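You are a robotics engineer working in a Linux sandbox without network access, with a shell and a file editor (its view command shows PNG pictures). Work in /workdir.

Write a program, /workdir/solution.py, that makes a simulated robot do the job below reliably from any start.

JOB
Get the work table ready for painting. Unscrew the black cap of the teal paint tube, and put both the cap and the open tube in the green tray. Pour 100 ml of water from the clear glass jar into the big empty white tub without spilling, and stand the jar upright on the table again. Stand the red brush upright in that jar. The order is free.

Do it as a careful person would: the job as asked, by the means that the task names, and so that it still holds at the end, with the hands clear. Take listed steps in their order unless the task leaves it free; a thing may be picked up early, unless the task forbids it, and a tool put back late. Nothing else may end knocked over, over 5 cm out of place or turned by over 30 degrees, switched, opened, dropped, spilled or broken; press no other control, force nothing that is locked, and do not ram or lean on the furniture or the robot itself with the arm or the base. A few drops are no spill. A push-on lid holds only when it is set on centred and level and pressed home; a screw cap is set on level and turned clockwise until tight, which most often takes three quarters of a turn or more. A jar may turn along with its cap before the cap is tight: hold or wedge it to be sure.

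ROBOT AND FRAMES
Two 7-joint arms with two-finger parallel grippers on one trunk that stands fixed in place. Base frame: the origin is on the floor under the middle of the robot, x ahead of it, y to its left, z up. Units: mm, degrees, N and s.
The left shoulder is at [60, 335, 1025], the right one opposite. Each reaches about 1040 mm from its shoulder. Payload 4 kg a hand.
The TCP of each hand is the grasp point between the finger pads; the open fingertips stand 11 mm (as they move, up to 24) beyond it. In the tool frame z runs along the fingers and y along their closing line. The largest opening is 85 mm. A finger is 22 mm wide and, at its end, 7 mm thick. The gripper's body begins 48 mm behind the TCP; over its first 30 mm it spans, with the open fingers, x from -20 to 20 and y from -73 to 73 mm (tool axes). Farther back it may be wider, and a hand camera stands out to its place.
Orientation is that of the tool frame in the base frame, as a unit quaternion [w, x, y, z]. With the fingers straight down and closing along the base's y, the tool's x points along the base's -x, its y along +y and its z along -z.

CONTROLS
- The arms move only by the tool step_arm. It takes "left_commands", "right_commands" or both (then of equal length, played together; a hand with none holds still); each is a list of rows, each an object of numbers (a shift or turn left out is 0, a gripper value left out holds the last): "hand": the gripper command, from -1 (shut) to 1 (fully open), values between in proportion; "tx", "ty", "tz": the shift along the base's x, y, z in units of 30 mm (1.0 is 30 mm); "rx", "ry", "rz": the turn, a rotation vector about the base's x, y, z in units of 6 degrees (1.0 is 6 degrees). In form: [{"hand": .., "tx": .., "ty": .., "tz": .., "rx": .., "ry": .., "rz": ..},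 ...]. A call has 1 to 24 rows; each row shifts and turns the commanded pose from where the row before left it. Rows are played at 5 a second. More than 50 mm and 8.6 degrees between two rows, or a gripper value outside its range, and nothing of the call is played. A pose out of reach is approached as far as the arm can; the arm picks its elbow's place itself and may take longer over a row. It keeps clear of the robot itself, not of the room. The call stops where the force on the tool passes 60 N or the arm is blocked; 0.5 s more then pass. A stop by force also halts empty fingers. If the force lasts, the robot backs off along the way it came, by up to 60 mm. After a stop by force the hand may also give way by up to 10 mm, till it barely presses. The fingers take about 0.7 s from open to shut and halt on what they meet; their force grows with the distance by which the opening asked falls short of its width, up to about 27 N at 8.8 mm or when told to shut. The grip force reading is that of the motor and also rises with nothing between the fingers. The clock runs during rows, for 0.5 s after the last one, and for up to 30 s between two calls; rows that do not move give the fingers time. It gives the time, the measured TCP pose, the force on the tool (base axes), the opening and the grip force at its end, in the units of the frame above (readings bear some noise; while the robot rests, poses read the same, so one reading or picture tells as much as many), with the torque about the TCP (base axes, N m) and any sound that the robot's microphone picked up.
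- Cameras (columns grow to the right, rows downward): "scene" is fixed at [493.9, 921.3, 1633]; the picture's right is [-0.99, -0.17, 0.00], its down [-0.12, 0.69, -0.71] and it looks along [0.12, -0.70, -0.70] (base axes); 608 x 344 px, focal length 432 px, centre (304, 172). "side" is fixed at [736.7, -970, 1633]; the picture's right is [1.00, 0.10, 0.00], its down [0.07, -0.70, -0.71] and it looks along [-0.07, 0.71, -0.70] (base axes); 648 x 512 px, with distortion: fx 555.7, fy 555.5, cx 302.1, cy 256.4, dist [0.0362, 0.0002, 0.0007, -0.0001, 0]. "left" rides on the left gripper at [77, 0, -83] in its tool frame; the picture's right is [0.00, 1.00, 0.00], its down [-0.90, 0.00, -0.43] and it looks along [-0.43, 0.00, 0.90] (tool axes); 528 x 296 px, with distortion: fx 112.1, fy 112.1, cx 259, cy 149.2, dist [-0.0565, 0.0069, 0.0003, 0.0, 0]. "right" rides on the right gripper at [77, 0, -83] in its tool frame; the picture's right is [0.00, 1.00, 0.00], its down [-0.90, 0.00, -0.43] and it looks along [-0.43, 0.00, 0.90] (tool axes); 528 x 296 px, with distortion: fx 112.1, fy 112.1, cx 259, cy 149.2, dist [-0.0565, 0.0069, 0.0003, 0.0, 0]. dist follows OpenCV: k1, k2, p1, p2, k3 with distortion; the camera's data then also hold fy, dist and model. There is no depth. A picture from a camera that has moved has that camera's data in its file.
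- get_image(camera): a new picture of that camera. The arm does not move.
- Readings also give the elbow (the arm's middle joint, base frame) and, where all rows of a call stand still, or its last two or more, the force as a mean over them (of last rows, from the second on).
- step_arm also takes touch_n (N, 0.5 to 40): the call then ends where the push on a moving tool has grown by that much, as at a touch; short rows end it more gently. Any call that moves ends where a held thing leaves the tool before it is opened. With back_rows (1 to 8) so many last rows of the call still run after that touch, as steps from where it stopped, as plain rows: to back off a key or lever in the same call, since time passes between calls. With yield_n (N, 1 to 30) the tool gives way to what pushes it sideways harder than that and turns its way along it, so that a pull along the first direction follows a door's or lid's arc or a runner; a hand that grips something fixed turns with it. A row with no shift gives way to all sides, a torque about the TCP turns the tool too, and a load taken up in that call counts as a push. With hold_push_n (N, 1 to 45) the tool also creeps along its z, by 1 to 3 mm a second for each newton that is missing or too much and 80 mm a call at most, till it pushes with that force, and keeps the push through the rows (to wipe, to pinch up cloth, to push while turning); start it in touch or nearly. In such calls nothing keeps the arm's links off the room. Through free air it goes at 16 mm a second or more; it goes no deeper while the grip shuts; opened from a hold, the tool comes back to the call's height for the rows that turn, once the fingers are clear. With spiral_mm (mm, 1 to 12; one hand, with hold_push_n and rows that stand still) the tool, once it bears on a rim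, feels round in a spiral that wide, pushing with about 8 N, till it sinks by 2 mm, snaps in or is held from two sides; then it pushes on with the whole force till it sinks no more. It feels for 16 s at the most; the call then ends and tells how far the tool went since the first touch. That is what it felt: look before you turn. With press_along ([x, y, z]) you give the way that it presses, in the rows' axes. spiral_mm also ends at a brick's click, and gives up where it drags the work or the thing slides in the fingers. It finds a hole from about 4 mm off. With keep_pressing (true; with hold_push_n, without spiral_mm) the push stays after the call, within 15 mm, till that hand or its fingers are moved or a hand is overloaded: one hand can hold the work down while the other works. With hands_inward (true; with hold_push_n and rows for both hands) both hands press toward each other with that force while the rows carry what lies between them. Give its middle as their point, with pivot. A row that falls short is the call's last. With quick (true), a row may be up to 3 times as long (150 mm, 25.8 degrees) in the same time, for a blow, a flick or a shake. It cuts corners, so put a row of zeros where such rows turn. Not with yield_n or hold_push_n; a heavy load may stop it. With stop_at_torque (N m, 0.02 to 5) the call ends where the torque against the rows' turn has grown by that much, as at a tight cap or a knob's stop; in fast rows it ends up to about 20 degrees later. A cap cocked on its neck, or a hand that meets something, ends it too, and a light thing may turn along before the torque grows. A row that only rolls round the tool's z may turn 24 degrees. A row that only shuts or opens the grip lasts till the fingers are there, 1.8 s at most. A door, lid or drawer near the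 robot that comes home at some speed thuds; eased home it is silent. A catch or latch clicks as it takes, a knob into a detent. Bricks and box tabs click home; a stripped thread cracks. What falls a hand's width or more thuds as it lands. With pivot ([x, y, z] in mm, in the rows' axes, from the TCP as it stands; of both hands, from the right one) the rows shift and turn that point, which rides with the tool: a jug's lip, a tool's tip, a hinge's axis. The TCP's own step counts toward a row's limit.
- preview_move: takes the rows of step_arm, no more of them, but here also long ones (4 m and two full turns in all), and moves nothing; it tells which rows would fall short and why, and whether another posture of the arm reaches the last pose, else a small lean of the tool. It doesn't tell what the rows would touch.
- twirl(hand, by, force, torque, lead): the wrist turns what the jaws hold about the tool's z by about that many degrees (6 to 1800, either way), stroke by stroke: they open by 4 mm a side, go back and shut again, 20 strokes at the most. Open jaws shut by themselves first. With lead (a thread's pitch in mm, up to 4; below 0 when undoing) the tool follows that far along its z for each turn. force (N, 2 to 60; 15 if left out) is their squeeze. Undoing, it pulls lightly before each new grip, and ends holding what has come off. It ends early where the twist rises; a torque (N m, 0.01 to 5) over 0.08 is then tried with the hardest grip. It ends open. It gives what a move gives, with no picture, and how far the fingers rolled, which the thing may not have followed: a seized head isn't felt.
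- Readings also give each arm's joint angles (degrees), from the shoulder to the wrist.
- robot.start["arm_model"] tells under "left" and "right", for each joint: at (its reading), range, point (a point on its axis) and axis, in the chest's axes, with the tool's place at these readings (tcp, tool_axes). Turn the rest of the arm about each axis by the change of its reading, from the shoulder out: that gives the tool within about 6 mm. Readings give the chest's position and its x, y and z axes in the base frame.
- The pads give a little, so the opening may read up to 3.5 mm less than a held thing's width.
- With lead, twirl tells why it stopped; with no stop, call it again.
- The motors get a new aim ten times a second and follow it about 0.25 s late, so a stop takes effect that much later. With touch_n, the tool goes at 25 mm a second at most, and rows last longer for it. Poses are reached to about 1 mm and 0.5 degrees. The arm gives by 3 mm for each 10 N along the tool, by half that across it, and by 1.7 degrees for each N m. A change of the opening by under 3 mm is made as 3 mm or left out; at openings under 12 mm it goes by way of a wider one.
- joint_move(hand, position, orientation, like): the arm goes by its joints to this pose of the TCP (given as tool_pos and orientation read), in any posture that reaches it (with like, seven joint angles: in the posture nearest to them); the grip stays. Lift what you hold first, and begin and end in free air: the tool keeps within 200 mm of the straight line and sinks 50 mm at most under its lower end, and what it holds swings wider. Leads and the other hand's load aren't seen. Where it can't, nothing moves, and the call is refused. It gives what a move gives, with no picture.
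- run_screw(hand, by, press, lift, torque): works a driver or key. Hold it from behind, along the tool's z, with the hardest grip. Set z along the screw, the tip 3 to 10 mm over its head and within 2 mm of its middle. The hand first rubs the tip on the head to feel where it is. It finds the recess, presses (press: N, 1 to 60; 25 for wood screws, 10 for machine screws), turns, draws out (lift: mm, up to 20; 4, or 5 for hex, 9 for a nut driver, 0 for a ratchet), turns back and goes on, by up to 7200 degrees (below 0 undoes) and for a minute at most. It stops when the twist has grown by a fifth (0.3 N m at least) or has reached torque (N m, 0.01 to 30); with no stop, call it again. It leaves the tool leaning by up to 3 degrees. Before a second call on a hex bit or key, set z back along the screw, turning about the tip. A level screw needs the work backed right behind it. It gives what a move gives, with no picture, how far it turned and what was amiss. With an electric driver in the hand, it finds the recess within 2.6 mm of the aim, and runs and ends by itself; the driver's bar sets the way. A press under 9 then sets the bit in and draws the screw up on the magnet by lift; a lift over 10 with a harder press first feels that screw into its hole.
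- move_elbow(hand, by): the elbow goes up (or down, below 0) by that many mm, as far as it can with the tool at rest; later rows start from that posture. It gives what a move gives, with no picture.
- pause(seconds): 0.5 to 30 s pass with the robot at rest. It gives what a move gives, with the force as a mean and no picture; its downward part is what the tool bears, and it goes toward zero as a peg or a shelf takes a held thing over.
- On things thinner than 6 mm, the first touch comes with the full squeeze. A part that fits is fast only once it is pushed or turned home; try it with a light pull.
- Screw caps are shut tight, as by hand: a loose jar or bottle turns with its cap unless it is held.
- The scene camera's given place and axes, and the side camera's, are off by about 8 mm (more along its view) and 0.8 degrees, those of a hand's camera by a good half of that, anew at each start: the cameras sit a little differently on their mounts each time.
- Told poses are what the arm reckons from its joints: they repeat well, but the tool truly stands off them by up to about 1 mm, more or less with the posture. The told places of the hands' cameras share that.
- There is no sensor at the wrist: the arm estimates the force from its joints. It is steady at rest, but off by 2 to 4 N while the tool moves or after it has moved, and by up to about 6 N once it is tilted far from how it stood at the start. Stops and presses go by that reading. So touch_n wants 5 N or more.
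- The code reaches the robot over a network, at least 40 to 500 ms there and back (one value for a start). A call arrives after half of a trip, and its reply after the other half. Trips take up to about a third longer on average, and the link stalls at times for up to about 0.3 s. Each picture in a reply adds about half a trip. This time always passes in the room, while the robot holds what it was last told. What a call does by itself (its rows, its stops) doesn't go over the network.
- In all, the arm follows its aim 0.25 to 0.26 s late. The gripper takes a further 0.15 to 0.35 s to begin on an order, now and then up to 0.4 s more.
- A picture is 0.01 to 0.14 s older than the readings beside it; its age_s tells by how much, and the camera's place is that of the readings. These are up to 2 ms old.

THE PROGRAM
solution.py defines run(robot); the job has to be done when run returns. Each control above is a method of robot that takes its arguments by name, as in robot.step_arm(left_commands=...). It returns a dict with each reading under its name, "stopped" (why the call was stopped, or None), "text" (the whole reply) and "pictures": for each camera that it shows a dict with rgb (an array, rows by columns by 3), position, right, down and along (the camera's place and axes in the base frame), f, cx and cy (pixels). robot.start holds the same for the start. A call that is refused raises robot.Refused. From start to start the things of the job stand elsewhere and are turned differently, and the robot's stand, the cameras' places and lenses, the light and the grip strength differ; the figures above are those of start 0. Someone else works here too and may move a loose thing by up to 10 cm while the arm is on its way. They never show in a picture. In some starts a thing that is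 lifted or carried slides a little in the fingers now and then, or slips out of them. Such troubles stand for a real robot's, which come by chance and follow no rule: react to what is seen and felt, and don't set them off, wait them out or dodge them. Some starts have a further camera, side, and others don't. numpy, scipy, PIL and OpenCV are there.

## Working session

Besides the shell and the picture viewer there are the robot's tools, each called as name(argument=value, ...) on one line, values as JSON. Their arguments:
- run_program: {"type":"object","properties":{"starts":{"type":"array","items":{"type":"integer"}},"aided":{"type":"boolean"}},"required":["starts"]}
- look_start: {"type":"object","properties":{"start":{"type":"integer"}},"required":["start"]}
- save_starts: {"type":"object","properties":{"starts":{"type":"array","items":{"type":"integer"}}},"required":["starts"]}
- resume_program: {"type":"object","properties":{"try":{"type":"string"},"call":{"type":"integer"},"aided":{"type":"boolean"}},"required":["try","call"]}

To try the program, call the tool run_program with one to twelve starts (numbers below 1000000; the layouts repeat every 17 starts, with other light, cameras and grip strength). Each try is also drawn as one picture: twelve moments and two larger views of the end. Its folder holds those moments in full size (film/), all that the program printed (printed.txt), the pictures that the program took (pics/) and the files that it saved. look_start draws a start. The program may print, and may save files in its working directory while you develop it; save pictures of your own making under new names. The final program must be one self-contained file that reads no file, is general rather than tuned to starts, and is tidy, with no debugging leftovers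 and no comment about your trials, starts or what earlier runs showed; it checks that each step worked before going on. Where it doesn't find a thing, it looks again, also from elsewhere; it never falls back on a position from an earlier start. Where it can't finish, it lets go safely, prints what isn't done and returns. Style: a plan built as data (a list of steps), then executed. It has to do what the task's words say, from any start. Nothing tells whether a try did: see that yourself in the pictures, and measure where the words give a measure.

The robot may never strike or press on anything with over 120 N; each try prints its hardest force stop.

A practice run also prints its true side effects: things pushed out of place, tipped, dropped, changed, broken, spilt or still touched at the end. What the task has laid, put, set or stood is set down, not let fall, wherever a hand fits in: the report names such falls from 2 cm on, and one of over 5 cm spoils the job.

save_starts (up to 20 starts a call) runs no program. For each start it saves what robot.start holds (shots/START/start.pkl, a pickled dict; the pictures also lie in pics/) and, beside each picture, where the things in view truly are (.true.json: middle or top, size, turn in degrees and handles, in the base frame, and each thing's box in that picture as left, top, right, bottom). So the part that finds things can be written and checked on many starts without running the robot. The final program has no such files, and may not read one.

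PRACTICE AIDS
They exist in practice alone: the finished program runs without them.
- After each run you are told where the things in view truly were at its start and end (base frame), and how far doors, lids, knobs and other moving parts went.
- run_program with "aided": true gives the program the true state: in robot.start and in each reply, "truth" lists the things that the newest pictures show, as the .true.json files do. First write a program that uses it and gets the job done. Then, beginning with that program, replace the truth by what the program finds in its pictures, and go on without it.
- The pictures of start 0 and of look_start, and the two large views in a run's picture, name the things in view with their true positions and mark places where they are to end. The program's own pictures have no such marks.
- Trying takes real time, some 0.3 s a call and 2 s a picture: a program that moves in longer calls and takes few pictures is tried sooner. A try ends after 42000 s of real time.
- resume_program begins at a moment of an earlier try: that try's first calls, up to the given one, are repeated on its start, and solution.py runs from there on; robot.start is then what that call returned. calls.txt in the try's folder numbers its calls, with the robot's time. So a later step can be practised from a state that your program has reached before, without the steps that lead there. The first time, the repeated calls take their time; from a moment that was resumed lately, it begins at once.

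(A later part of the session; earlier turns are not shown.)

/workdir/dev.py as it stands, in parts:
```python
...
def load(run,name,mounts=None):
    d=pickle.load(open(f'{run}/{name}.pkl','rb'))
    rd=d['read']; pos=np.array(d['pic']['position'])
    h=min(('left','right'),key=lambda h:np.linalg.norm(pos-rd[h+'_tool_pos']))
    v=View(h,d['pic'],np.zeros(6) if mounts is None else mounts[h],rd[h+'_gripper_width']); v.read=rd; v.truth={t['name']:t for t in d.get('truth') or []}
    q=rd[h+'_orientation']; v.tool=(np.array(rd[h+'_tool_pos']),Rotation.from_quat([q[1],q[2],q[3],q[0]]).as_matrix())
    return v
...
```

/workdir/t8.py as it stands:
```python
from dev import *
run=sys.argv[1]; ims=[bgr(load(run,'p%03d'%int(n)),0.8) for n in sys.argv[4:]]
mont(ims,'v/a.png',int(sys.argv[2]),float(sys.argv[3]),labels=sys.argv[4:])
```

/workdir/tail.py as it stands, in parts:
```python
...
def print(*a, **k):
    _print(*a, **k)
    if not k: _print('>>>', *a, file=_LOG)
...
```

```bash
cd /workdir && python3 - <<'E'
import pickle,glob
fs=sorted(glob.glob('runs/009_start42/p*.pkl'))
for f in (fs[0],fs[12],fs[-1]):
    d=pickle.load(open(f,'rb')); print(f,d['who'])
    for t in d['truth']:
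        if t['name'] in ('letter tray','mixing tub','paint tube','rinsing jar','flat brush','tube cap'): print('  ',{k:v for k,v in t.items() if k!='box'})
print([t['name'] for t in d['truth']])
E
cat runs/009_start42/printed.txt | head -40; ls runs/009_start42 | head -20; sed -n 1,200p runs/009_start42/log.txt | cut -c1-230 | sed -n 20,110p
```

```text
runs/009_start42/p002.pkl look<look<look_round
   {'name': 'paint tube', 'centre': [587.0, -127.0, 754.0], 'size': [38.0, 55.0, 149.0], 'yaw': 90.0, 'tilt': 85, 'foot_top_z': [726.0, 781.0]}
   {'name': 'letter tray', 'centre': [780.0, -310.0, 757.0], 'size': [300.0, 250.0, 35.0], 'yaw': 90.0, 'tilt': 0, 'foot_top_z': [740.0, 775.0]}
   {'name': 'rinsing jar', 'centre': [450.0, 69.0, 790.0], 'size': [80.0, 78.0, 100.0], 'yaw': 73.0, 'tilt': 0, 'foot_top_z': [740.0, 840.0]}
   {'name': 'mixing tub', 'centre': [491.0, 415.0, 819.0], 'size': [178.0, 174.0, 158.0], 'yaw': 115.0, 'tilt': 0, 'foot_top_z': [740.0, 898.0]}
   {'name': 'flat brush', 'centre': [871.0, 70.0, 855.0], 'size': [14.0, 10.0, 216.0], 'yaw': 110.0, 'tilt': 8, 'foot_top_z': [748.0, 963.0]}
   {'name': 'tube cap', 'centre': [640.0, -73.0, 760.0], 'size': [37.0, 37.0, 24.0], 'yaw': 90.0, 'tilt': 85, 'foot_top_z': [739.0, 781.0]}
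runs/009_start42/p024.pkl look<look<see_held_tube
   {'name': 'paint tube', 'centre': [561.0, -109.0, 910.0], 'size': [38.0, 55.0, 149.0], 'yaw': 102.0, 'tilt': 65, 'foot_top_z': [858.0, 961.0]}
   {'name': 'letter tray', 'centre': [780.0, -310.0, 757.0], 'size': [300.0, 250.0, 35.0], 'yaw': 90.0, 'tilt': 0, 'foot_top_z': [740.0, 775.0]}
   {'name': 'rinsing jar', 'centre': [450.0, 69.0, 790.0], 'size': [80.0, 78.0, 100.0], 'yaw': 73.0, 'tilt': 0, 'foot_top_z': [740.0, 840.0]}
   {'name': 'mixing tub', 'centre': [491.0, 415.0, 819.0], 'size': [178.0, 174.0, 158.0], 'yaw': 115.0, 'tilt': 0, 'foot_top_z': [740.0, 898.0]}
   {'name': 'flat brush', 'centre': [871.0, 70.0, 855.0], 'size': [14.0, 10.0, 216.0], 'yaw': 110.0, 'tilt': 8, 'foot_top_z': [748.0, 963.0]}
   {'name': 'tube cap', 'centre': [561.0, -41.0, 942.0], 'size': [37.0, 37.0, 24.0], 'yaw': 102.0, 'tilt': 65, 'foot_top_z': [918.0, 965.0]}
runs/009_start42/p196.pkl look<look<close_in
   {'name': 'paint tube', 'centre': [779.0, -341.0, 758.0], 'size': [38.0, 55.0, 149.0], 'yaw': 90.0, 'tilt': 85, 'foot_top_z': [730.0, 785.0]}
   {'name': 'letter tray', 'centre': [781.0, -311.0, 757.0], 'size': [300.0, 250.0, 35.0], 'yaw': 90.0, 'tilt': 0, 'foot_top_z': [740.0, 775.0]}
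   {'name': 'rinsing jar', 'centre': [485.0, 70.0, 790.0], 'size': [80.0, 78.0, 100.0], 'yaw': 74.0, 'tilt': 0, 'foot_top_z': [740.0, 840.0]}
   {'name': 'mixing tub', 'centre': [491.0, 415.0, 819.0], 'size': [178.0, 174.0, 158.0], 'yaw': 115.0, 'tilt': 0, 'foot_top_z': [740.0, 898.0]}
   {'name': 'flat brush', 'centre': [871.0, 70.0, 855.0], 'size': [14.0, 10.0, 216.0], 'yaw': 110.0, 'tilt': 8, 'foot_top_z': [748.0, 963.0]}
   {'name': 'tube cap', 'centre': [722.0, -222.0, 756.0], 'size': [37.0, 37.0, 24.0], 'yaw': -47.0, 'tilt': 0, 'foot_top_z': [744.0, 768.0]}
['paint tube', 'letter tray', 'rinsing jar', 'mixing tub', 'work table', 'flat brush', 'green paint pot lid', 'yellow paint pot lid', 'green paint pot', 'brush pot', 'gesso pot lid', 'yellow paint pot', 'gesso pot', 'varnish pot lid', 'tube cap', 'varnish pot']
Setback in 'unscrew the cap': the tube is not to be seen in the hand.
Setback in 'put the cap in the tray': the cap is not inside the tray.
The jar has given 96 ml.
The brush has moved.
The brush has moved.
The brush has moved.
The brush has moved.
Setback in 'stand the brush in the jar': the brush does not stay in one place.
The brush has moved.
The brush has moved.
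The brush has moved.
The brush has moved.
Setback in 'stand the brush in the jar': the brush does not stay in one place.
The brush has moved.
The brush has moved.
Setback in 'stand the brush in the jar': the brush is not in the left hand.
The brush is out of the left hand.
The brush has moved.
The brush has moved.
The brush has moved.
The brush has moved.
Setback in 'stand the brush in the jar': the brush does not stay in one place.
Not done: stand the brush in the jar.
calls.txt
film
film.png
log.txt
mounts.pk
p002.pkl
p003.pkl
p005.pkl
p006.pkl
p008.pkl
p009.pkl
p011.pkl
p012.pkl
p014.pkl
p016.pkl
p021.pkl
p022.pkl
p024.pkl
p025.pkl
p030.pkl
     find_tube [ 587.2 -126.9  754. ] h45.6 r5.0 q0.81  0.07s
15 t21.6 rows3 move<close_in<take_tube r[ 600 -112  811] w66.5 g0 F[ 0 -1  0] q[  5  42 -16 102  -7  16  37]  
16 img right look<look<close_in 
     find_tube [ 587.  -126.9  754. ] h45.8 r5.0 q0.73  0.04s
17 t24.3 rows10 feel<grasp<take_tube r[614 -99 766] w66.1 g0 F[-1 -1  0] q[  7  49 -15  99  -6  12  37]  
18 t25.7 rows1 grip<grasp<take_tube r[614 -99 767] w35.7 g30 F[ 0 -1  1] q[  7  49 -15  99  -6  12  37]  
19 t27.5 rows5 move<take_tube<unscrew_cap r[ 608 -104  905] w35.7 g30 F[ 0 -2 -3] q[  6  34 -15  95  -6  30  34]  
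20 t31.7 rows15 move<unscrew_cap l[ 559   69 1022] w56.3 g0 F[ 0 -1  4] q[-36  56 -65  91 -22  46  96] r[561 -78 936] w35.7 g30 F[ 0 -1 -1] q[-25  50 -52  90 -10  44  86]  
21 img left look<look<see_held_tube tube[ 561 -109  909]/65 cap[561 -41 942]/65
22 img right look<look<see_held_tube 
     find_held_tube [ 560.7 -107.7  908.9] h89.7 r24.6 q0.49  0.26s
23 t33.6 rows3 move<unscrew_cap l[561   8 962] w56.3 g0 F[ 0 -1  5] q[-28  63 -63  93 -21  35  99]  
24 img left look<look<see_held_tube tube[ 561 -109  910]/65
25 img right look<look<see_held_tube tube[ 561 -109  909]/65
     find_held_tube [ 562.2 -104.4  905. ] h90.8 r30.1 q0.48  0.27s
26 t36.4 rows8 feel<unscrew_cap l[562 -28 949] w56.3 g0 F[ 0 -2  5] q[-21  60 -59  92 -20  31  94]  
27 t65.2 twirl unscrew_cap l[559 -21 957] w36.4 g30 F[ 1 -2  4] q[   4   43   -8   94  -72   58 -151] STOP it has come off its thread and is still held ['fingers rolled: -460.0', 'strokes: 3']
28 t66.6 rows4 move<unscrew_cap l[557  40 991] w36.4 g31 F[ 0 -2  4] q[  -1   38   -6   94  -67   65 -154]  
29 t70.4 rows14 roll<unscrew_cap l[558  41 991] w36.4 g30 F[ 0 -1  4] q[-36  74 -89  93  29  40  22]  
30 img left look<look<see_held_tube tube[ 561 -107  908]/60 cap[557  29 984]/61
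31 img right look<look<see_held_tube cap[557  29 983]/61
     find_held_tube None 0.14s
>>> Setback in 'unscrew the cap': the tube is not to be seen in the hand.
32 t72.4 pause take_note_of_losses<regroup   
33 t74.0 rows5 lift_clear<regroup l[ 556   92 1021] w36.4 g30 F[ 0 -1  4] q[-42  73 -93  91  27  48  24]  
34 t75.2 rows3 lift_clear<regroup r[561 -77 940] w35.7 g30 F[ 0  0 -2] q[-25  50 -52  90 -10  44  86]  
35 t76.0 rows1 roll<regroup l[ 556   92 1021] w36.4 g30 F[ 0 -1  4] q[-42  73 -93  91  27  48  24]  
36 t80.1 rows17 move<regroup l[ 560  340 1061] w36.4 g31 F[2 0 2] q[-42  28 -66  86  34  70 -32]  
37 t80.9 rows1 roll<regroup r[561 -77 940] w35.7 g29 F[ 0  0 -2] q[-25  50 -52  90 -10  44  86]  
38 t85.3 rows19 move<regroup r[ 561 -340 1061] w35.7 g30 F[ 0 -2 -2] q[-7 16 -8 87  4 62 -8]  
39 t86.3 rows2 move<look_round<regroup l[ 560  340 1060] w36.4 g30 F[0 0 3] q[-43  29 -67  86  35  70 -32] r[ 559 -340 1060] w35.7 g30 F[ 0 -2 -2] q[-7 16 -9 87  4 62 -8]  
40 img left look<look<look_round tube[ 519 -337 1050]/90 cap[ 563  340 1045]/15
41 img right look<look<look_round 
42 t89.1 rows9 move<look_round<regroup l[ 620  191 1030] w36.4 g30 F[-1  1  3] q[-29  48 -78  74  42  72  14] r[ 620 -190 1029] w35.7 g30 F[ 0 -1 -2] q[-10  31 -26  75  -1  62  44]  
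43 img left look<look<look_round tube[ 598 -223 1016]/85 cap[ 622  188 1016]/20
44 img right look<look<look_round 
45 t91.4 rows7 move<look_round<regroup l[ 469  190 1010] w36.4 g30 F[ 1 -1  2] q[-32  23 -71 104  34  58 -41] r[ 469 -190 1011] w35.7 g30 F[ 0 -1 -2] q[  8  10 -15 105   8  51 -17]  
46 img left look<look<look_round tube[ 430 -198 1001]/90 cap[472 189 995]/15
47 img right look<look<look_round 
     find_tray [ 778.4 -309.7  740. ] h89.8 r0.0 q1.06  0.35s
     find_tub [492.9 411.8 740. ] h0.0 r90.0 q0.61  0.15s
     find_jar [449.  68. 740.] h0.0 r90.0 q0.55 w63.3 0.30s
     find_brush [885.6  74.2 962.3] h20.7 r81.5 q0.63  0.18s
48 t95.3 rows9 move<put_in_tray<stow_tube r[ 800 -317  915] w35.7 g29 F[ 0 -1 -2] q[-11  60 -20  39   3  70  47]  
49 img right look<look<put_in_tray tube[ 772 -346  902]/85 cap[473 189 995]/15
     find_tray [ 780.3 -312.   740. ] h90.3 r0.0 q1.00  0.08s
50 t97.5 rows6 move<put_in_tray<stow_tube r[ 804 -314  790] w35.7 g29 F[ 0  0 -1] q[-11  66 -19  48   3  54  48]  
51 t100.1 rows10 feel<set_down<put_in_tray r[ 806 -312  771] w35.7 g29 F[-2 -1  5] q[-11  68 -19  47   3  52  49]  
52 t102.1 rows1 grip<open_fingers<put_in_tray r[ 806 -312  771] w58.4 g0 F[ 0 -1  0] q[-12  68 -19  47   3  52  49]  
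53 t103.9 rows6 move<put_in_tray<stow_tube r[ 794 -323  931] w58.4 g0 F[-1 -2  0] q[-12  58 -20  40   2  70  46]  
54 img right look<look<put_in_tray tube[ 778 -340  758]/85 cap[472 189 995]/15
     find_tube [ 772.3 -338.7  754. ] h44.8 r5.0 q0.52  0.05s
     find_tube [ 773.7 -337.7  761. ] h44.8 r5.0 q0.57  0.05s
55 t106.9 rows10 move<make_way<stow_cap r[ 480 -520 1049] w58.4 g0 F[ 1 -2 -1] q[-56  13 -21  98 -19  57  64]  
56 t110.0 rows11 move<put_in_tray<stow_cap l[ 704 -204  916] w36.4 g31 F[ 2 -1  3] q[ 28  69 -55  34  58  62 -17]  
57 img left look<look<put_in_tray cap[ 709 -208  902]/30
58 img right look<look<put_in_tray cap[ 708 -208  902]/30
     find_tray [ 777.3 -312.6  740. ] h90.2 r0.0 q0.88  0.16s
59 t112.2 rows6 move<put_in_tray<stow_cap l[ 710 -210  789] w36.4 g31 F[0 0 2] q[ 27  78 -51  40  63  49 -23]  
60 t114.7 rows10 feel<set_down<put_in_tray l[ 711 -210  776] w36.4 g31 F[-1  1  4] q[ 27  78 -51  39  63  48 -23] STOP stopped in row 9 (left hand): the force on the tool changed by as much as was asked; the commanded pose now lie
61 t116.1 rows1 grip<open_fingers<put_in_tray l[ 711 -210  776] w58.8 g0 F[-2  0  2] q[ 27  78 -51  39  63  48 -22]  
62 t118.1 rows6 move<put_in_tray<stow_cap l[ 695 -197  932] w58.8 g0 F[ 2 -1  2] q[ 26  67 -55  37  58  62 -19]  
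63 img left look<look<put_in_tray tube[ 779 -341  758]/85 tray[ 781 -311  757]/0 cap[ 722 -222  756]/0
64 img right look<look<put_in_tray 
     find_cap [796.3 -17.9 758.5] h82.1 r0.0 q0.76  0.16s
>>> Setback in 'put the cap in the tray': the cap is not inside the tray.
65 t120.1 pause take_note_of_losses<regroup   
66 t121.5 rows1 grip<open_fingers<lift_clear l[ 695 -197  932] w80.8 g0 F[ 2 -1  2] q[ 26  67 -55  37  58  62 -19]  
67 t123.3 rows6 lift_clear<regroup l[ 672 -178 1000] w80.8 g0 F[-1  0  0] q[ 25  60 -56  41  55  66 -19]  
68 t124.5 rows1 grip<open_fingers<lift_clear r[ 480 -520 1049] w80.5 g0 F[ 0 -1  0] q[-56  13 -21  98 -19  57  64]  
69 t126.1 rows5 lift_clear<regroup r[ 456 -528 1104] w80.5 g0 F[ 0 -1  0] q[-58   9 -20  92 -20  68  65]  
70 t130.2 joint_move swing<regroup r[ 560 -340 1060] w80.5 g0 F[ 0 -2  0] q[ 5 16  8 87 -2 62 -2]  
71 t134.0 joint_move swing<regroup l[ 560  340 1060] w80.8 g0 F[0 1 1] q[ 6 16  9 88 -2 62 -2]  
72 t134.9 rows2 move<look_round<regroup l[ 560  340 1060] w80.8 g0 F[0 0 3] q[ 6 16  9 88 -2 62 -2] r[ 560 -340 1060] w80.5 g0 F[ 0 -2  0] q[ 5 16  8 88 -2 62 -2]  
73 img left look<look<look_round 
74 img right look<look<look_round 
75 t137.7 rows9 move<look_round<regroup l[ 620  190 1031] w80.8 g0 F[-1  1  4] q[  1  28  -9  76 -11  63  50] r[ 621 -189 1030] w80.5 g0 F[ 1 -2  1] q[  1  28  -9  76 -12  62  51]  
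76 img left look<look<look_round 
77 img right look<look<look_round 
78 t140.0 rows7 move<look_round<regroup l[ 469  190 1010] w80.8 g0 F[ 2 -1  3] q[ 30   9  10 106   1  50 -10] r[ 469 -191 1010] w80.5 g0 F[0 0 0] q[ 31   9  12 106   0  51  -9]  
79 img left look<look<look_round 
80 img right look<look<look_round 
     find_tray [ 778.9 -310.6  740. ] h89.7 r0.0 q1.06  0.42s
     find_tub [493.7 412.6 740. ] h0.0 r90.0 q0.74  0.21s
     find_tube [ 779.6 -346.9  754. ] h47.1 r5.0 q0.55  0.24s
     find_tube [ 774.5 -341.5  761. ] h43.5 r5.0 q0.81  0.24s
     find_cap [ 720.1 -222.1  758.5] h30.6 r0.0 q0.53  0.41s
     find_cap [ 720.7 -222.5  759.2] h0.0 r90.0 q0.49  0.41s
     find_jar [449.7  67.9 740. ] h0.0 r90.0 q0.54 w63.6 0.36s
     find_brush [886.4  74.4 961.2] h18.9 r80.9 q0.62  0.21s
81 t145.4 rows9 move<make_way<take_jar l[ 481  521 1050] w80.8 g0 F[ 0 -1  4] q[-24  12  18  99 -29  61  74]  
```

```bash
cd /workdir && grep -n -E ">>>|thud|sound|STOP|jar\[" runs/009_start40/log.txt | cut -c1-260 | head -60
```

```text
2:2 img left look<look<look_round tube[587 -77 754]/85 tray[ 780 -260  757]/0 jar[571 166 790]/0 tub[546 357 819]/0 brush[871 120 855]/8 cap[640 -23 760]/85
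36:27 t73.9 twirl unscrew_cap l[564 -22 957] w36.3 g22 F[-1  2  1] q[  11   44    3   89  -73   67 -152] STOP it has come off its thread and is still held ['fingers rolled: -460.0', 'strokes: 3']
38:29 t78.1 rows16 roll<unscrew_cap l[567  38 992] w0.0 g18 F[-2  2  1] q[-25  52 -51  87 -30  49 -78] STOP stopped in row 6 (left hand): the held thing left the tool; the commanded pose is now the measured one ['heard: thud', 'stopped in row 6 (left hand): th
39:>>> Setback in 'unscrew the cap': the cap is not in the left hand.
41:>>> The cap is out of the left hand.
66:49 t114.9 rows10 feel<set_down<put_in_tray r[ 809 -261  771] w35.9 g22 F[2 0 0] q[ -3  68  -6  46 -12  53  55] STOP stopped in row 10 (right hand): the force on the tool changed by as much as was asked; the commanded pose now lies on the row's line, as far 
76:>>> The cap has moved.
80:>>> The cap has moved.
82:>>> Setback in 'put the cap in the tray': the right hand fell short (None).
110:>>> The cap has moved.
112:>>> Setback in 'put the cap in the tray': the right hand fell short (None).
140:>>> The cap has moved.
142:>>> Setback in 'put the cap in the tray': the right hand fell short (None).
170:>>> The cap has moved.
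172:>>> Setback in 'put the cap in the tray': the right hand fell short (None).
193:137 img right look<look<gauge jar[573 166 790]/0
196:139 img left look<look<pour jar[564 338 935]/1 tub[526 458 819]/0
198:>>> The tub has moved.
200:141 img left look<look<pour jar[546 441 934]/3 tub[497 555 819]/0
202:>>> The tub has moved.
204:>>> Setback in 'pour the water': the right hand fell short (None).
205:143 t301.8 pause take_note_of_losses<regroup  STOP stopped (right hand): the arm was blocked; the commanded pose is now the measured one ['stops so far: 1', 'stopped (right hand): the arm was blocked; the commanded pose is now the measured one']
208:146 t307.2 rows9 lift_clear<regroup r[500 509 852] w79.6 g22 F[ 0  1 -3] q[60 73 -6 45 10  2 -4] STOP stopped in row 9 (right hand): the arm was blocked; the commanded pose is now the measured one ['stops so far: 2', 'stopped in row 9 (right hand): the arm
213:151 img left look<look<look_round jar[ 558 -341  795]/8 tub[462 639 819]/0
226:>>> Setback in 'pour the water': the right hand fell short (None).
228:159 t343.9 rows1 grip<open_fingers<lift_clear l[ 477  237 1016] w84.4 g0 F[-1  2  7] q[ 28   8  14 106   3  51  -3] STOP stopped in row 1 (left hand): the arm was blocked (hand on the other arm); the commanded pose is now the measured one ['stops so far: 3
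235:166 img left look<look<look_round jar[ 562 -333  965]/3
247:172 t372.6 rows18 move<pour r[521 243 976] w77.9 g19 F[ 0 -4 -9] q[ 25  46 -21 100  44 -34 -15] STOP stopped in row 4 (left hand): the arm was blocked (hand on the other arm); the commanded pose is now the measured one ['right hand out of reach, approached
248:>>> Setback in 'pour the water': the right hand fell short (stopped in row 4 (left hand): the arm was blocked (hand on the other arm); the commanded pose is now the measured one).
254:178 t384.6 rows24 move<regroup r[ 541  -67 1020] w52.1 g2 F[1 1 1] q[-17  32 -21 116  90 -53 -35] STOP stopped in row 14 (right hand): the held thing left the tool; the commanded pose is now the measured one ['heard: thud', 'stops so far: 4', 'stopped in r
255:>>> Setback in 'pour the water': the right hand fell short (stopped in row 14 (right hand): the held thing left the tool; the commanded pose is now the measured one).
257:>>> The jar is out of the right hand.
267:189 img left look<look<close_in tube[ 798 -293  758]/85 tray[ 810 -262  757]/0 jar[ 747 -494  794]/6 tube[1014  205  751]/82
268:190 img right look<look<close_in tube[ 798 -293  758]/85 jar[ 783 -502  795]/9 tube[1014  205  751]/82
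270:>>> The brush has moved.
272:192 img left look<look<close_in tube[ 799 -286  758]/85 tray[ 809 -246  757]/0 jar[ 831 -439  794]/6
273:193 img right look<look<close_in jar[ 814 -513  793]/6
275:>>> The brush has moved.
277:195 img left look<look<close_in jar[ 27875   5434 -60040]/144
284:>>> Setback in 'stand the brush in the jar': the left hand fell short (None).
305:>>> Setback in 'stand the brush in the jar': the left hand fell short (None).
307:215 t465.8 rows5 lift_clear<regroup l[ 467 -135 1088] w7.6 g22 F[0 4 0] q[ 26  17 -16 102 -53  22  73] STOP stopped in row 5 (left hand): the arm was blocked (hand on the other arm); the commanded pose is now the measured one ['stops so far: 5', 'stopped i
329:>>> The jar has moved.
334:>>> Setback in 'stand the brush in the jar': the brush is not to be seen in the hand.
342:>>> Setback in 'stand the brush in the jar': the left hand fell short (None).
346:>>> While clearing the left hand: the left hand fell short (None).
351:>>> Not done: put the cap in the tray; pour the water; stand the jar on the table; make sure of the 100 ml; stand the brush in the jar.
```

```bash
cd /workdir && sed -n 33,40p runs/009_start40/log.txt | cut -c1-420; sed -n 183,206p runs/009_start40/log.txt | cut -c1-330
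```

```text
25 img right look<look<see_held_tube 
     find_held_tube [ 558.8 -106.2  905.6] h87.5 r29.7 q0.49  0.27s
26 t44.7 rows8 feel<unscrew_cap l[562 -29 949] w56.5 g0 F[-1  2  1] q[ -6  49 -27  89 -55  50 120]  
27 t73.9 twirl unscrew_cap l[564 -22 957] w36.3 g22 F[-1  2  1] q[  11   44    3   89  -73   67 -152] STOP it has come off its thread and is still held ['fingers rolled: -460.0', 'strokes: 3']
28 t75.7 rows4 move<unscrew_cap l[567  38 992] w36.3 g22 F[0 2 1] q[   6   41    5   88  -68   74 -154]  
29 t78.1 rows16 roll<unscrew_cap l[567  38 992] w0.0 g18 F[-2  2  1] q[-25  52 -51  87 -30  49 -78] STOP stopped in row 6 (left hand): the held thing left the tool; the commanded pose is now the measured one ['heard: thud', 'stopped in row 6 (left hand): the held thing left the tool; the commanded pose is now the measured one']
>>> Setback in 'unscrew the cap': the cap is not in the left hand.
30 t80.0 pause take_note_of_losses<regroup   
129 t272.9 rows2 move<take_jar<pour r[ 480 -520 1050] w84.0 g0 F[ 0  1 -1] q[-46  12  -8  98 -23  58  68]  
130 t279.2 joint_move swing<take_jar<pour r[ 518   71 1006] w84.0 g0 F[ 1  0 -1] q[ 19  30  -7 123  47 -47 -18]  
131 t281.0 rows4 move<close_in<take_jar r[528  88 878] w84.0 g0 F[0 0 2] q[ 23  50  -4 122  38 -62  -3]  
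132 img right look<look<close_in 
     find_jar [573.1 170.  740. ] h0.0 r90.0 q0.43 w58.2 0.06s
133 t283.0 rows3 move<close_in<take_jar r[542 114 820] w84.0 g0 F[1 1 0] q[ 26  60  -4 115  34 -63   0]  
134 img right look<look<close_in 
     find_jar [571.  165.8 740. ] h0.0 r90.0 q0.41 w62.3 0.06s
135 t286.9 rows12 feel<grasp<take_jar r[569 161 798] w84.0 g0 F[0 0 1] q[ 29  64  -5 105  32 -58  -2]  
136 t289.0 rows1 grip<grasp<take_jar r[569 161 798] w79.2 g22 F[-1  0  1] q[ 29  64  -5 105  32 -58  -3]  
137 img right look<look<gauge jar[573 166 790]/0
     find_jar [572.3 168.5 740. ] h0.0 r90.0 q0.37 w60.6 0.06s
138 t294.2 rows18 move<pour r[560 335 988] w79.6 g21 F[ 1  1 -5] q[ 52  48   1  85   8 -24  -7]  
139 img left look<look<pour jar[564 338 935]/1 tub[526 458 819]/0
     find_tub [525.  458.1 740. ] h0.0 r90.0 q0.88  0.03s
>>> The tub has moved.
140 t297.2 rows8 move<pour r[543 439 987] w79.6 g22 F[ 0  1 -3] q[ 56  56  -2  65   8 -11  -6]  
141 img left look<look<pour jar[546 441 934]/3 tub[497 555 819]/0
     find_tub [496.1 555.  740. ] h0.0 r90.0 q0.85  0.03s
>>> The tub has moved.
142 t300.2 rows8 move<pour r[514 535 970] w79.6 g22 F[ 0  2 -3] q[60 68 -6 40 11  2 -5]  
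>>> Setback in 'pour the water': the right hand fell short (None).
143 t301.8 pause take_note_of_losses<regroup  STOP stopped (right hand): the arm was blocked; the commanded pose is now the measured one ['stops so far: 1', 'stopped (right hand): the arm was blocked; the commanded pose is now the measured one']
144 t302.9 rows1 grip<open_fingers<lift_clear l[ 380  620 1120] w84.8 g0 F[0 1 1] q[-54  29  19  69 -40 110 128]  ['stops so far: 1']
```

```bash
cd /workdir && for s in 41 42 43 44 45 46 47; do echo == $s; grep -n -E "grip<grasp<take_jar|move<pour|look<pour|look<gauge|set_down<stand_jar|left the tool" runs/009_start$s/log.txt | cut -c1-200 | head -9; done; grep -h "grip<grasp<take_tube" runs/00[89]_start*/log.txt | cut -c1-90
```

```text
== 41
101:75 t158.6 rows1 grip<grasp<take_jar r[406  48 798] w77.5 g25 F[-2  0 -1] q[ 22  63   8 126  65 -80   6]  
102:76 img right look<look<gauge 
104:77 t165.1 rows24 move<pour r[478 360 987] w77.5 g25 F[ 0  0 -7] q[ 64  45  10  91  14 -27 -19]  
105:78 img left look<look<pour jar[481 366 980]/1
109:80 t170.6 rows10 feel<set_down<stand_jar r[442  48 803] w77.2 g24 F[ 0  0 -5] q[ 20  62   8 120  68 -78  -1] STOP stopped in row 6 (right hand): the force on the tool changed by as much as was ask
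110:81 img right look<look<gauge jar[443  56 792]/4
== 42
121:90 t164.5 rows1 grip<grasp<take_jar r[449  66 797] w78.4 g31 F[ 1 -1  1] q[ 13  64  -7 122  58 -68   8]  
122:91 img right look<look<gauge 
124:92 t170.8 rows24 move<pour r[511 390 987] w78.4 g31 F[ 1 -1 -5] q[ 57  50   1  81   9 -21  -8]  
125:93 img left look<look<pour jar[512 392 979]/0
129:95 t176.8 rows10 feel<set_down<stand_jar r[485  67 797] w78.4 g31 F[ 1 -2 -3] q[ 12  64  -7 115  63 -64   2] STOP stopped in row 8 (right hand): the force on the tool changed by as much as was ask
130:96 img right look<look<gauge jar[486  70 790]/0
== 43
100:74 t143.8 rows1 grip<grasp<take_jar r[458  19 798] w77.6 g26 F[ 2 -3  3] q[ 16  63   6 124  63 -78   4]  
101:75 img right look<look<gauge jar[460  20 790]/0
103:76 t148.6 rows20 move<pour r[554 226 987] w77.6 g26 F[ 1 -2 -3] q[ 52  40   9 105  11 -35 -12]  
104:77 img left look<look<pour jar[558 228 981]/0
108:79 t154.2 rows10 feel<set_down<stand_jar r[494  19 799] w77.6 g25 F[ 0 -2 -1] q[  0  64 -12 117  69 -60   4] STOP stopped in row 8 (right hand): the force on the tool changed by as much as was ask
109:80 img right look<look<gauge jar[496  20 790]/0
== 44
== 45
== 46
== 47
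18 t26.4 rows1 grip<grasp<take_tube r[ 666 -101  766] w36.3 g24 F[0 0 2] q[  4  53 -19  88
18 t27.6 rows1 grip<grasp<take_tube r[ 614 -100  766] w36.5 g25 F[0 0 2] q[  6  49 -16  99
18 t33.0 rows1 grip<grasp<take_tube r[614 -99 767] w36.3 g28 F[0 0 0] q[  9  48 -12  99 -2
18 t31.8 rows1 grip<grasp<take_tube r[615 -50 767] w36.3 g21 F[1 0 2] q[ 17  49  -8  95 -2
18 t29.9 rows1 grip<grasp<take_tube r[ 565 -150  767] w36.4 g24 F[0 0 1] q[  0  45 -18 111
18 t25.7 rows1 grip<grasp<take_tube r[614 -99 767] w35.7 g30 F[ 0 -1  1] q[  7  49 -15  99
18 t25.9 rows1 grip<grasp<take_tube r[ 615 -147  767] w36.0 g26 F[0 1 2] q[158 -58 130 103
18 t26.0 rows1 grip<grasp<take_tube r[615 -99 768] w35.6 g41 F[0 0 2] q[  5  49 -17  98   
18 t33.9 rows1 grip<grasp<take_tube r[ 567 -149  768] w35.6 g30 F[0 0 2] q[161 -52 137 112
18 t31.4 rows1 grip<grasp<take_tube r[565 -99 767] w35.9 g24 F[0 4 3] q[  9  45 -14 108 -2
```

```bash
cd /workdir && python3 - <<'E'
import pickle
d=pickle.load(open('shots/0/start.pkl','rb'))
m=d['arm_model']['left']
print(m.keys() if isinstance(m,dict) else type(m))
for j in m['joints']: print(j['range'])
E
cat kin.py | head -45; grep -n "brush" runs/009_start43/log.txt | cut -c1-220 | sed -n 1,30p
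```

```text
dict_keys(['at', 'range', 'point', 'axis', 'slides', 'tcp', 'tool_axes'])
from base0 import *
class Kin:
    def __init__(s,start,h):
        m=start['arm_model'][h]; s.at=np.array(m['at']); s.rng=np.array(m['range'])
        o=np.array(start['chest position']); s.P=np.array(m['point'])+o; s.A=np.array([unit(a) for a in m['axis']])
        s.tcp=np.array(m['tcp'])+o; s.R=Rot.from_matrix(np.array(m['tool_axes']).T).as_matrix()
    def fk(s,q):
        R=np.eye(3); t=np.zeros(3); P=[];A=[]
        for i in range(7):
            P.append(R@s.P[i]+t); A.append(R@s.A[i])
            Ri=cv2.Rodrigues(s.A[i]*np.radians(q[i]-s.at[i]))[0]
            t=t+R@(s.P[i]-Ri@s.P[i]); R=R@Ri
        return R@s.tcp+t,R@s.R,np.array(P),np.array(A)
    def ik(s,p,R,q0,it=100,pref=None):
        q=np.array(q0,float)
        for k in range(it):
            x,Rx,P,A=s.fk(q)
            e=np.r_[p-x,300*cv2.Rodrigues(R@Rx.T)[0].ravel()]
            if np.linalg.norm(e)<0.2 and (pref is None or k>30): break
            J=np.vstack([np.cross(A,x-P).T,300*A.T])
            Ji=J.T@np.linalg.inv(J@J.T+100*np.eye(6))
            dq=np.degrees(Ji@e)
            if pref is not None and k<30: dq+=0.3*(np.eye(7)-Ji@J)@(pref-q)
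            dq*=min(1,10/max(1e-9,np.abs(dq).max()))
            q=np.clip(q+dq,s.rng[:,0],s.rng[:,1])
        return q,np.linalg.norm(e),P
if __name__=='__main__':
    st=pickle.load(open('shots/0/start.pkl','rb'))
    K={h:Kin(st,h) for h in('left','right')}
    print(K['right'].fk([-39.8, 90.4, -70.2, 109.6, -6.0, -6.2, 101.4])[:3])
    def path(h,wps,q):
        k=K[h]; p,R=k.fk(q)[:2]
        for (p1,R1) in wps:
            rv=Rot.from_matrix(R1@R.T).as_rotvec(); worst=0
            for a in np.linspace(0,1,15)[1:]:
                q,e,P=k.ik(p+(np.array(p1)-p)*a,Rot.from_rotvec(rv*a).as_matrix()@R,q); worst=max(worst,e)
            p,R=np.array(p1,float),R1
            print(h,p1,q.round(0),round(worst,1),'elbow',P[3].round(0),'wrist',P[5].round(0))
        return q
    q=path('right',[([560,-150,1000],hand_R(180,0)),([560,-150,1000],hand_R(90,0)),([560,-150,1000],hand_R(0,0)),([560,-150,900],hand_R(45,10)),([560,-150,900],hand_R(65,70)),([600,-60,830],hand_R(65,70))],K['right'].at)
    print()
    q=path('right',[([560,-150,1000],hand_R(45,0)),([610,-100,766],hand_R(45,35)),([500,-80,950],hand_R(90,55)),([800,-330,770],hand_R(0,35)),([394,-150,800],hand_R(90,75)),([394,-48,800],hand_R(90,75)),([438,331,980],hand_R(65,75))],K['right'].at)
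    q=path('left',[([500,200,1050],hand_R(-90,0)),([500,60,1000],hand_R(-90,70)),([730,-210,770],hand_R(-40,45)),([650,-340,770],hand_R(-48,45))],K['left'].at)
2:2 img left look<look<look_round tube[ 587 -177  754]/85 tray[ 780 -360  757]/0 jar[461  20 790]/0 tub[540 248 819]/0 brush[871  20 855]/8 cap[ 640 -123  760]/85
17:     find_brush [883.1  27.  964.1] h18.9 r80.5 q0.55  0.59s
88:     find_brush [880.1  25.7 936.5] h20.5 r80.7 q0.65  0.20s
114:82 t159.9 rows15 move<take_brush<stand_brush l[ 779   90 1060] w80.8 g0 F[-2  0  0] q[ 18  35  11  76 -51  30  49] r[ 599 -189  976] w85.1 g0 F[ 0 -2  1] q[-20  44  -4  98 106 -73 -41]  
115:83 t162.4 rows5 move<close_in<take_brush l[849  40 928] w44.8 g0 F[-4  2  0] q[ 17  53   4  66 -57  21  56]  
118:     find_brush [881.9  27.5 968.2] h15.5 r81.2 q0.57  0.07s
119:86 t164.7 rows7 feel<grasp<take_brush l[877  25 933] w44.8 g0 F[-3  2  1] q[ 20  57  11  57 -53  25  48]  
120:87 t166.6 rows1 grip<grasp<take_brush l[876  25 933] w8.8 g26 F[-3  2  1] q[ 20  57  11  57 -53  25  48]  
121:88 t168.3 rows5 move<take_brush<stand_brush l[ 896   32 1068] w8.8 g26 F[-3  1  0] q[ 21  55  22  36 -44  46  27]  
122:89 t171.1 rows10 move<stand_brush l[ 494   28 1052] w8.8 g26 F[-4  1  0] q[ -9  17 -23 115 -74  40 116]  
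123:90 img left look<look<stand_brush brush[496  23 974]/0
124:91 img right look<look<stand_brush 
125:     find_held_brush [ 489.6   35.4 1090.5] h109.8 r68.0 q0.76  0.06s
128:92 t173.1 rows4 move<stand_brush l[ 466   32 1050] w8.8 g26 F[-2  1 -1] q[ 16  12  -6 103 -34  46  69]  
129:93 img left look<look<stand_brush brush[458  53 976]/22
130:94 img right look<look<stand_brush 
131:     find_held_brush [ 470.4   13.4 1080.7] h-71.7 r72.8 q0.75  0.06s
134:95 t175.0 rows4 move<stand_brush l[ 431    7 1053] w8.8 g26 F[-4  0  0] q[  0   9 -20 120 -71  36 105]  
135:96 img left look<look<stand_brush brush[430   8 975]/5
136:97 img right look<look<stand_brush 
137:     find_held_brush [ 429.2    4.9 1089.4] h117.4 r80.7 q0.78  0.06s
140:98 t176.7 rows3 move<stand_brush l[ 473   10 1052] w8.8 g26 F[-3  0  0] q[ 10  13 -12 106 -47  41  80]  
141:99 img left look<look<stand_brush brush[467  21 975]/14
142:100 img right look<look<stand_brush 
143:     find_held_brush [ 474.3    6.5 1101. ] h72.6 r87.1 q0.76  0.06s
146:>>> Setback in 'stand the brush in the jar': the jar does not stay in one place.
154:108 img right look<look<look_round brush[ 554  352 1044]/14
166:113 t206.0 rows8 move<stand_brush l[ 492   32 1039] w7.6 g26 F[-4  2 -2] q[ 11  15  -8 105 -44  42  81]  
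167:114 img left look<look<stand_brush tub[485 142 819]/0 brush[485  53 965]/21
168:115 img right look<look<stand_brush tub[484 141 819]/0Traceback (most recent call last):
  File "<stdin>", line 5, in <module>
KeyError: 'joints'
```

```bash
cd /workdir && python3 - <<'E'
import pickle
d=pickle.load(open('shots/0/start.pkl','rb'))
print(d['arm_model']['left']['range'], d['arm_model']['right']['range'])
E
python3 t8.py runs/009_start43 2 1.5 85 90 91 78 && python3 -c "print('ok')"
```

```text
[[-175.0, 175.0], [-126.0, 126.0], [-175.0, 175.0], [2.0, 145.0], [-175.0, 175.0], [-117.0, 117.0], [-175.0, 175.0]] [[-175.0, 175.0], [-126.0, 126.0], [-175.0, 175.0], [2.0, 145.0], [-175.0, 175.0], [-117.0, 117.0], [-175.0, 175.0]]Traceback (most recent call last):
  File "/workdir/t8.py", line 2, in <module>
    run=sys.argv[1]; ims=[bgr(load(run,'p%03d'%int(n)),0.8) for n in sys.argv[4:]]
                              ~~~~^^^^^^^^^^^^^^^^^^^^
  File "/workdir/dev.py", line 6, in load
    d=pickle.load(open(f'{run}/{name}.pkl','rb'))
                  ~~~~^^^^^^^^^^^^^^^^^^^^^^^^^^
FileNotFoundError: [Errno 2] No such file or directory: 'runs/009_start43/p078.pkl'
```

View /workdir/v/a.png

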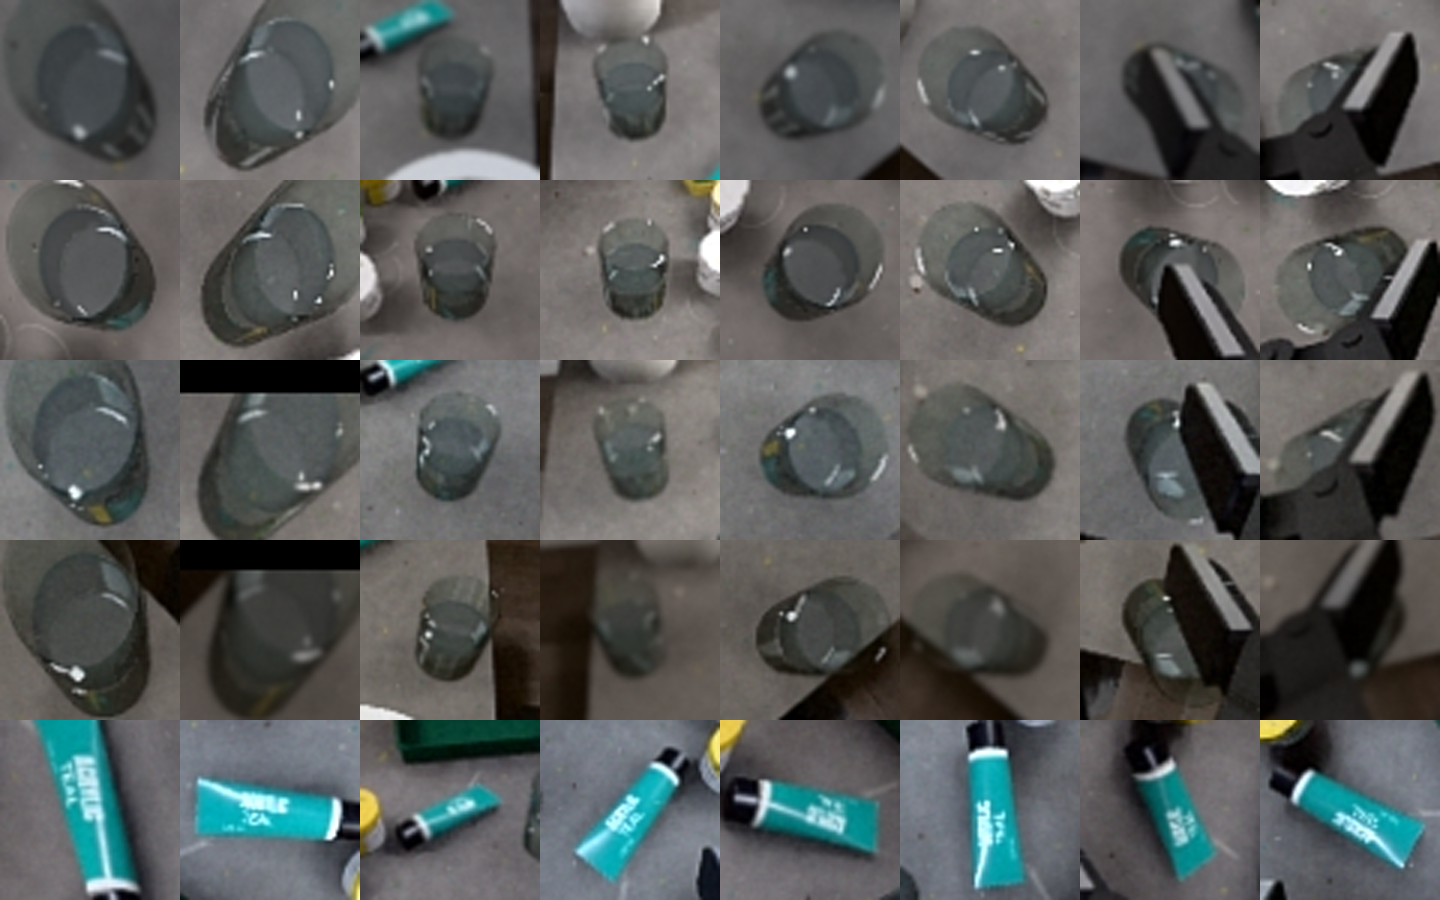

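```bash
cd /workdir && python3 t8.py runs/009_start43 2 1.5 84 85 90 91 75 77
```

```text
(no output)
```

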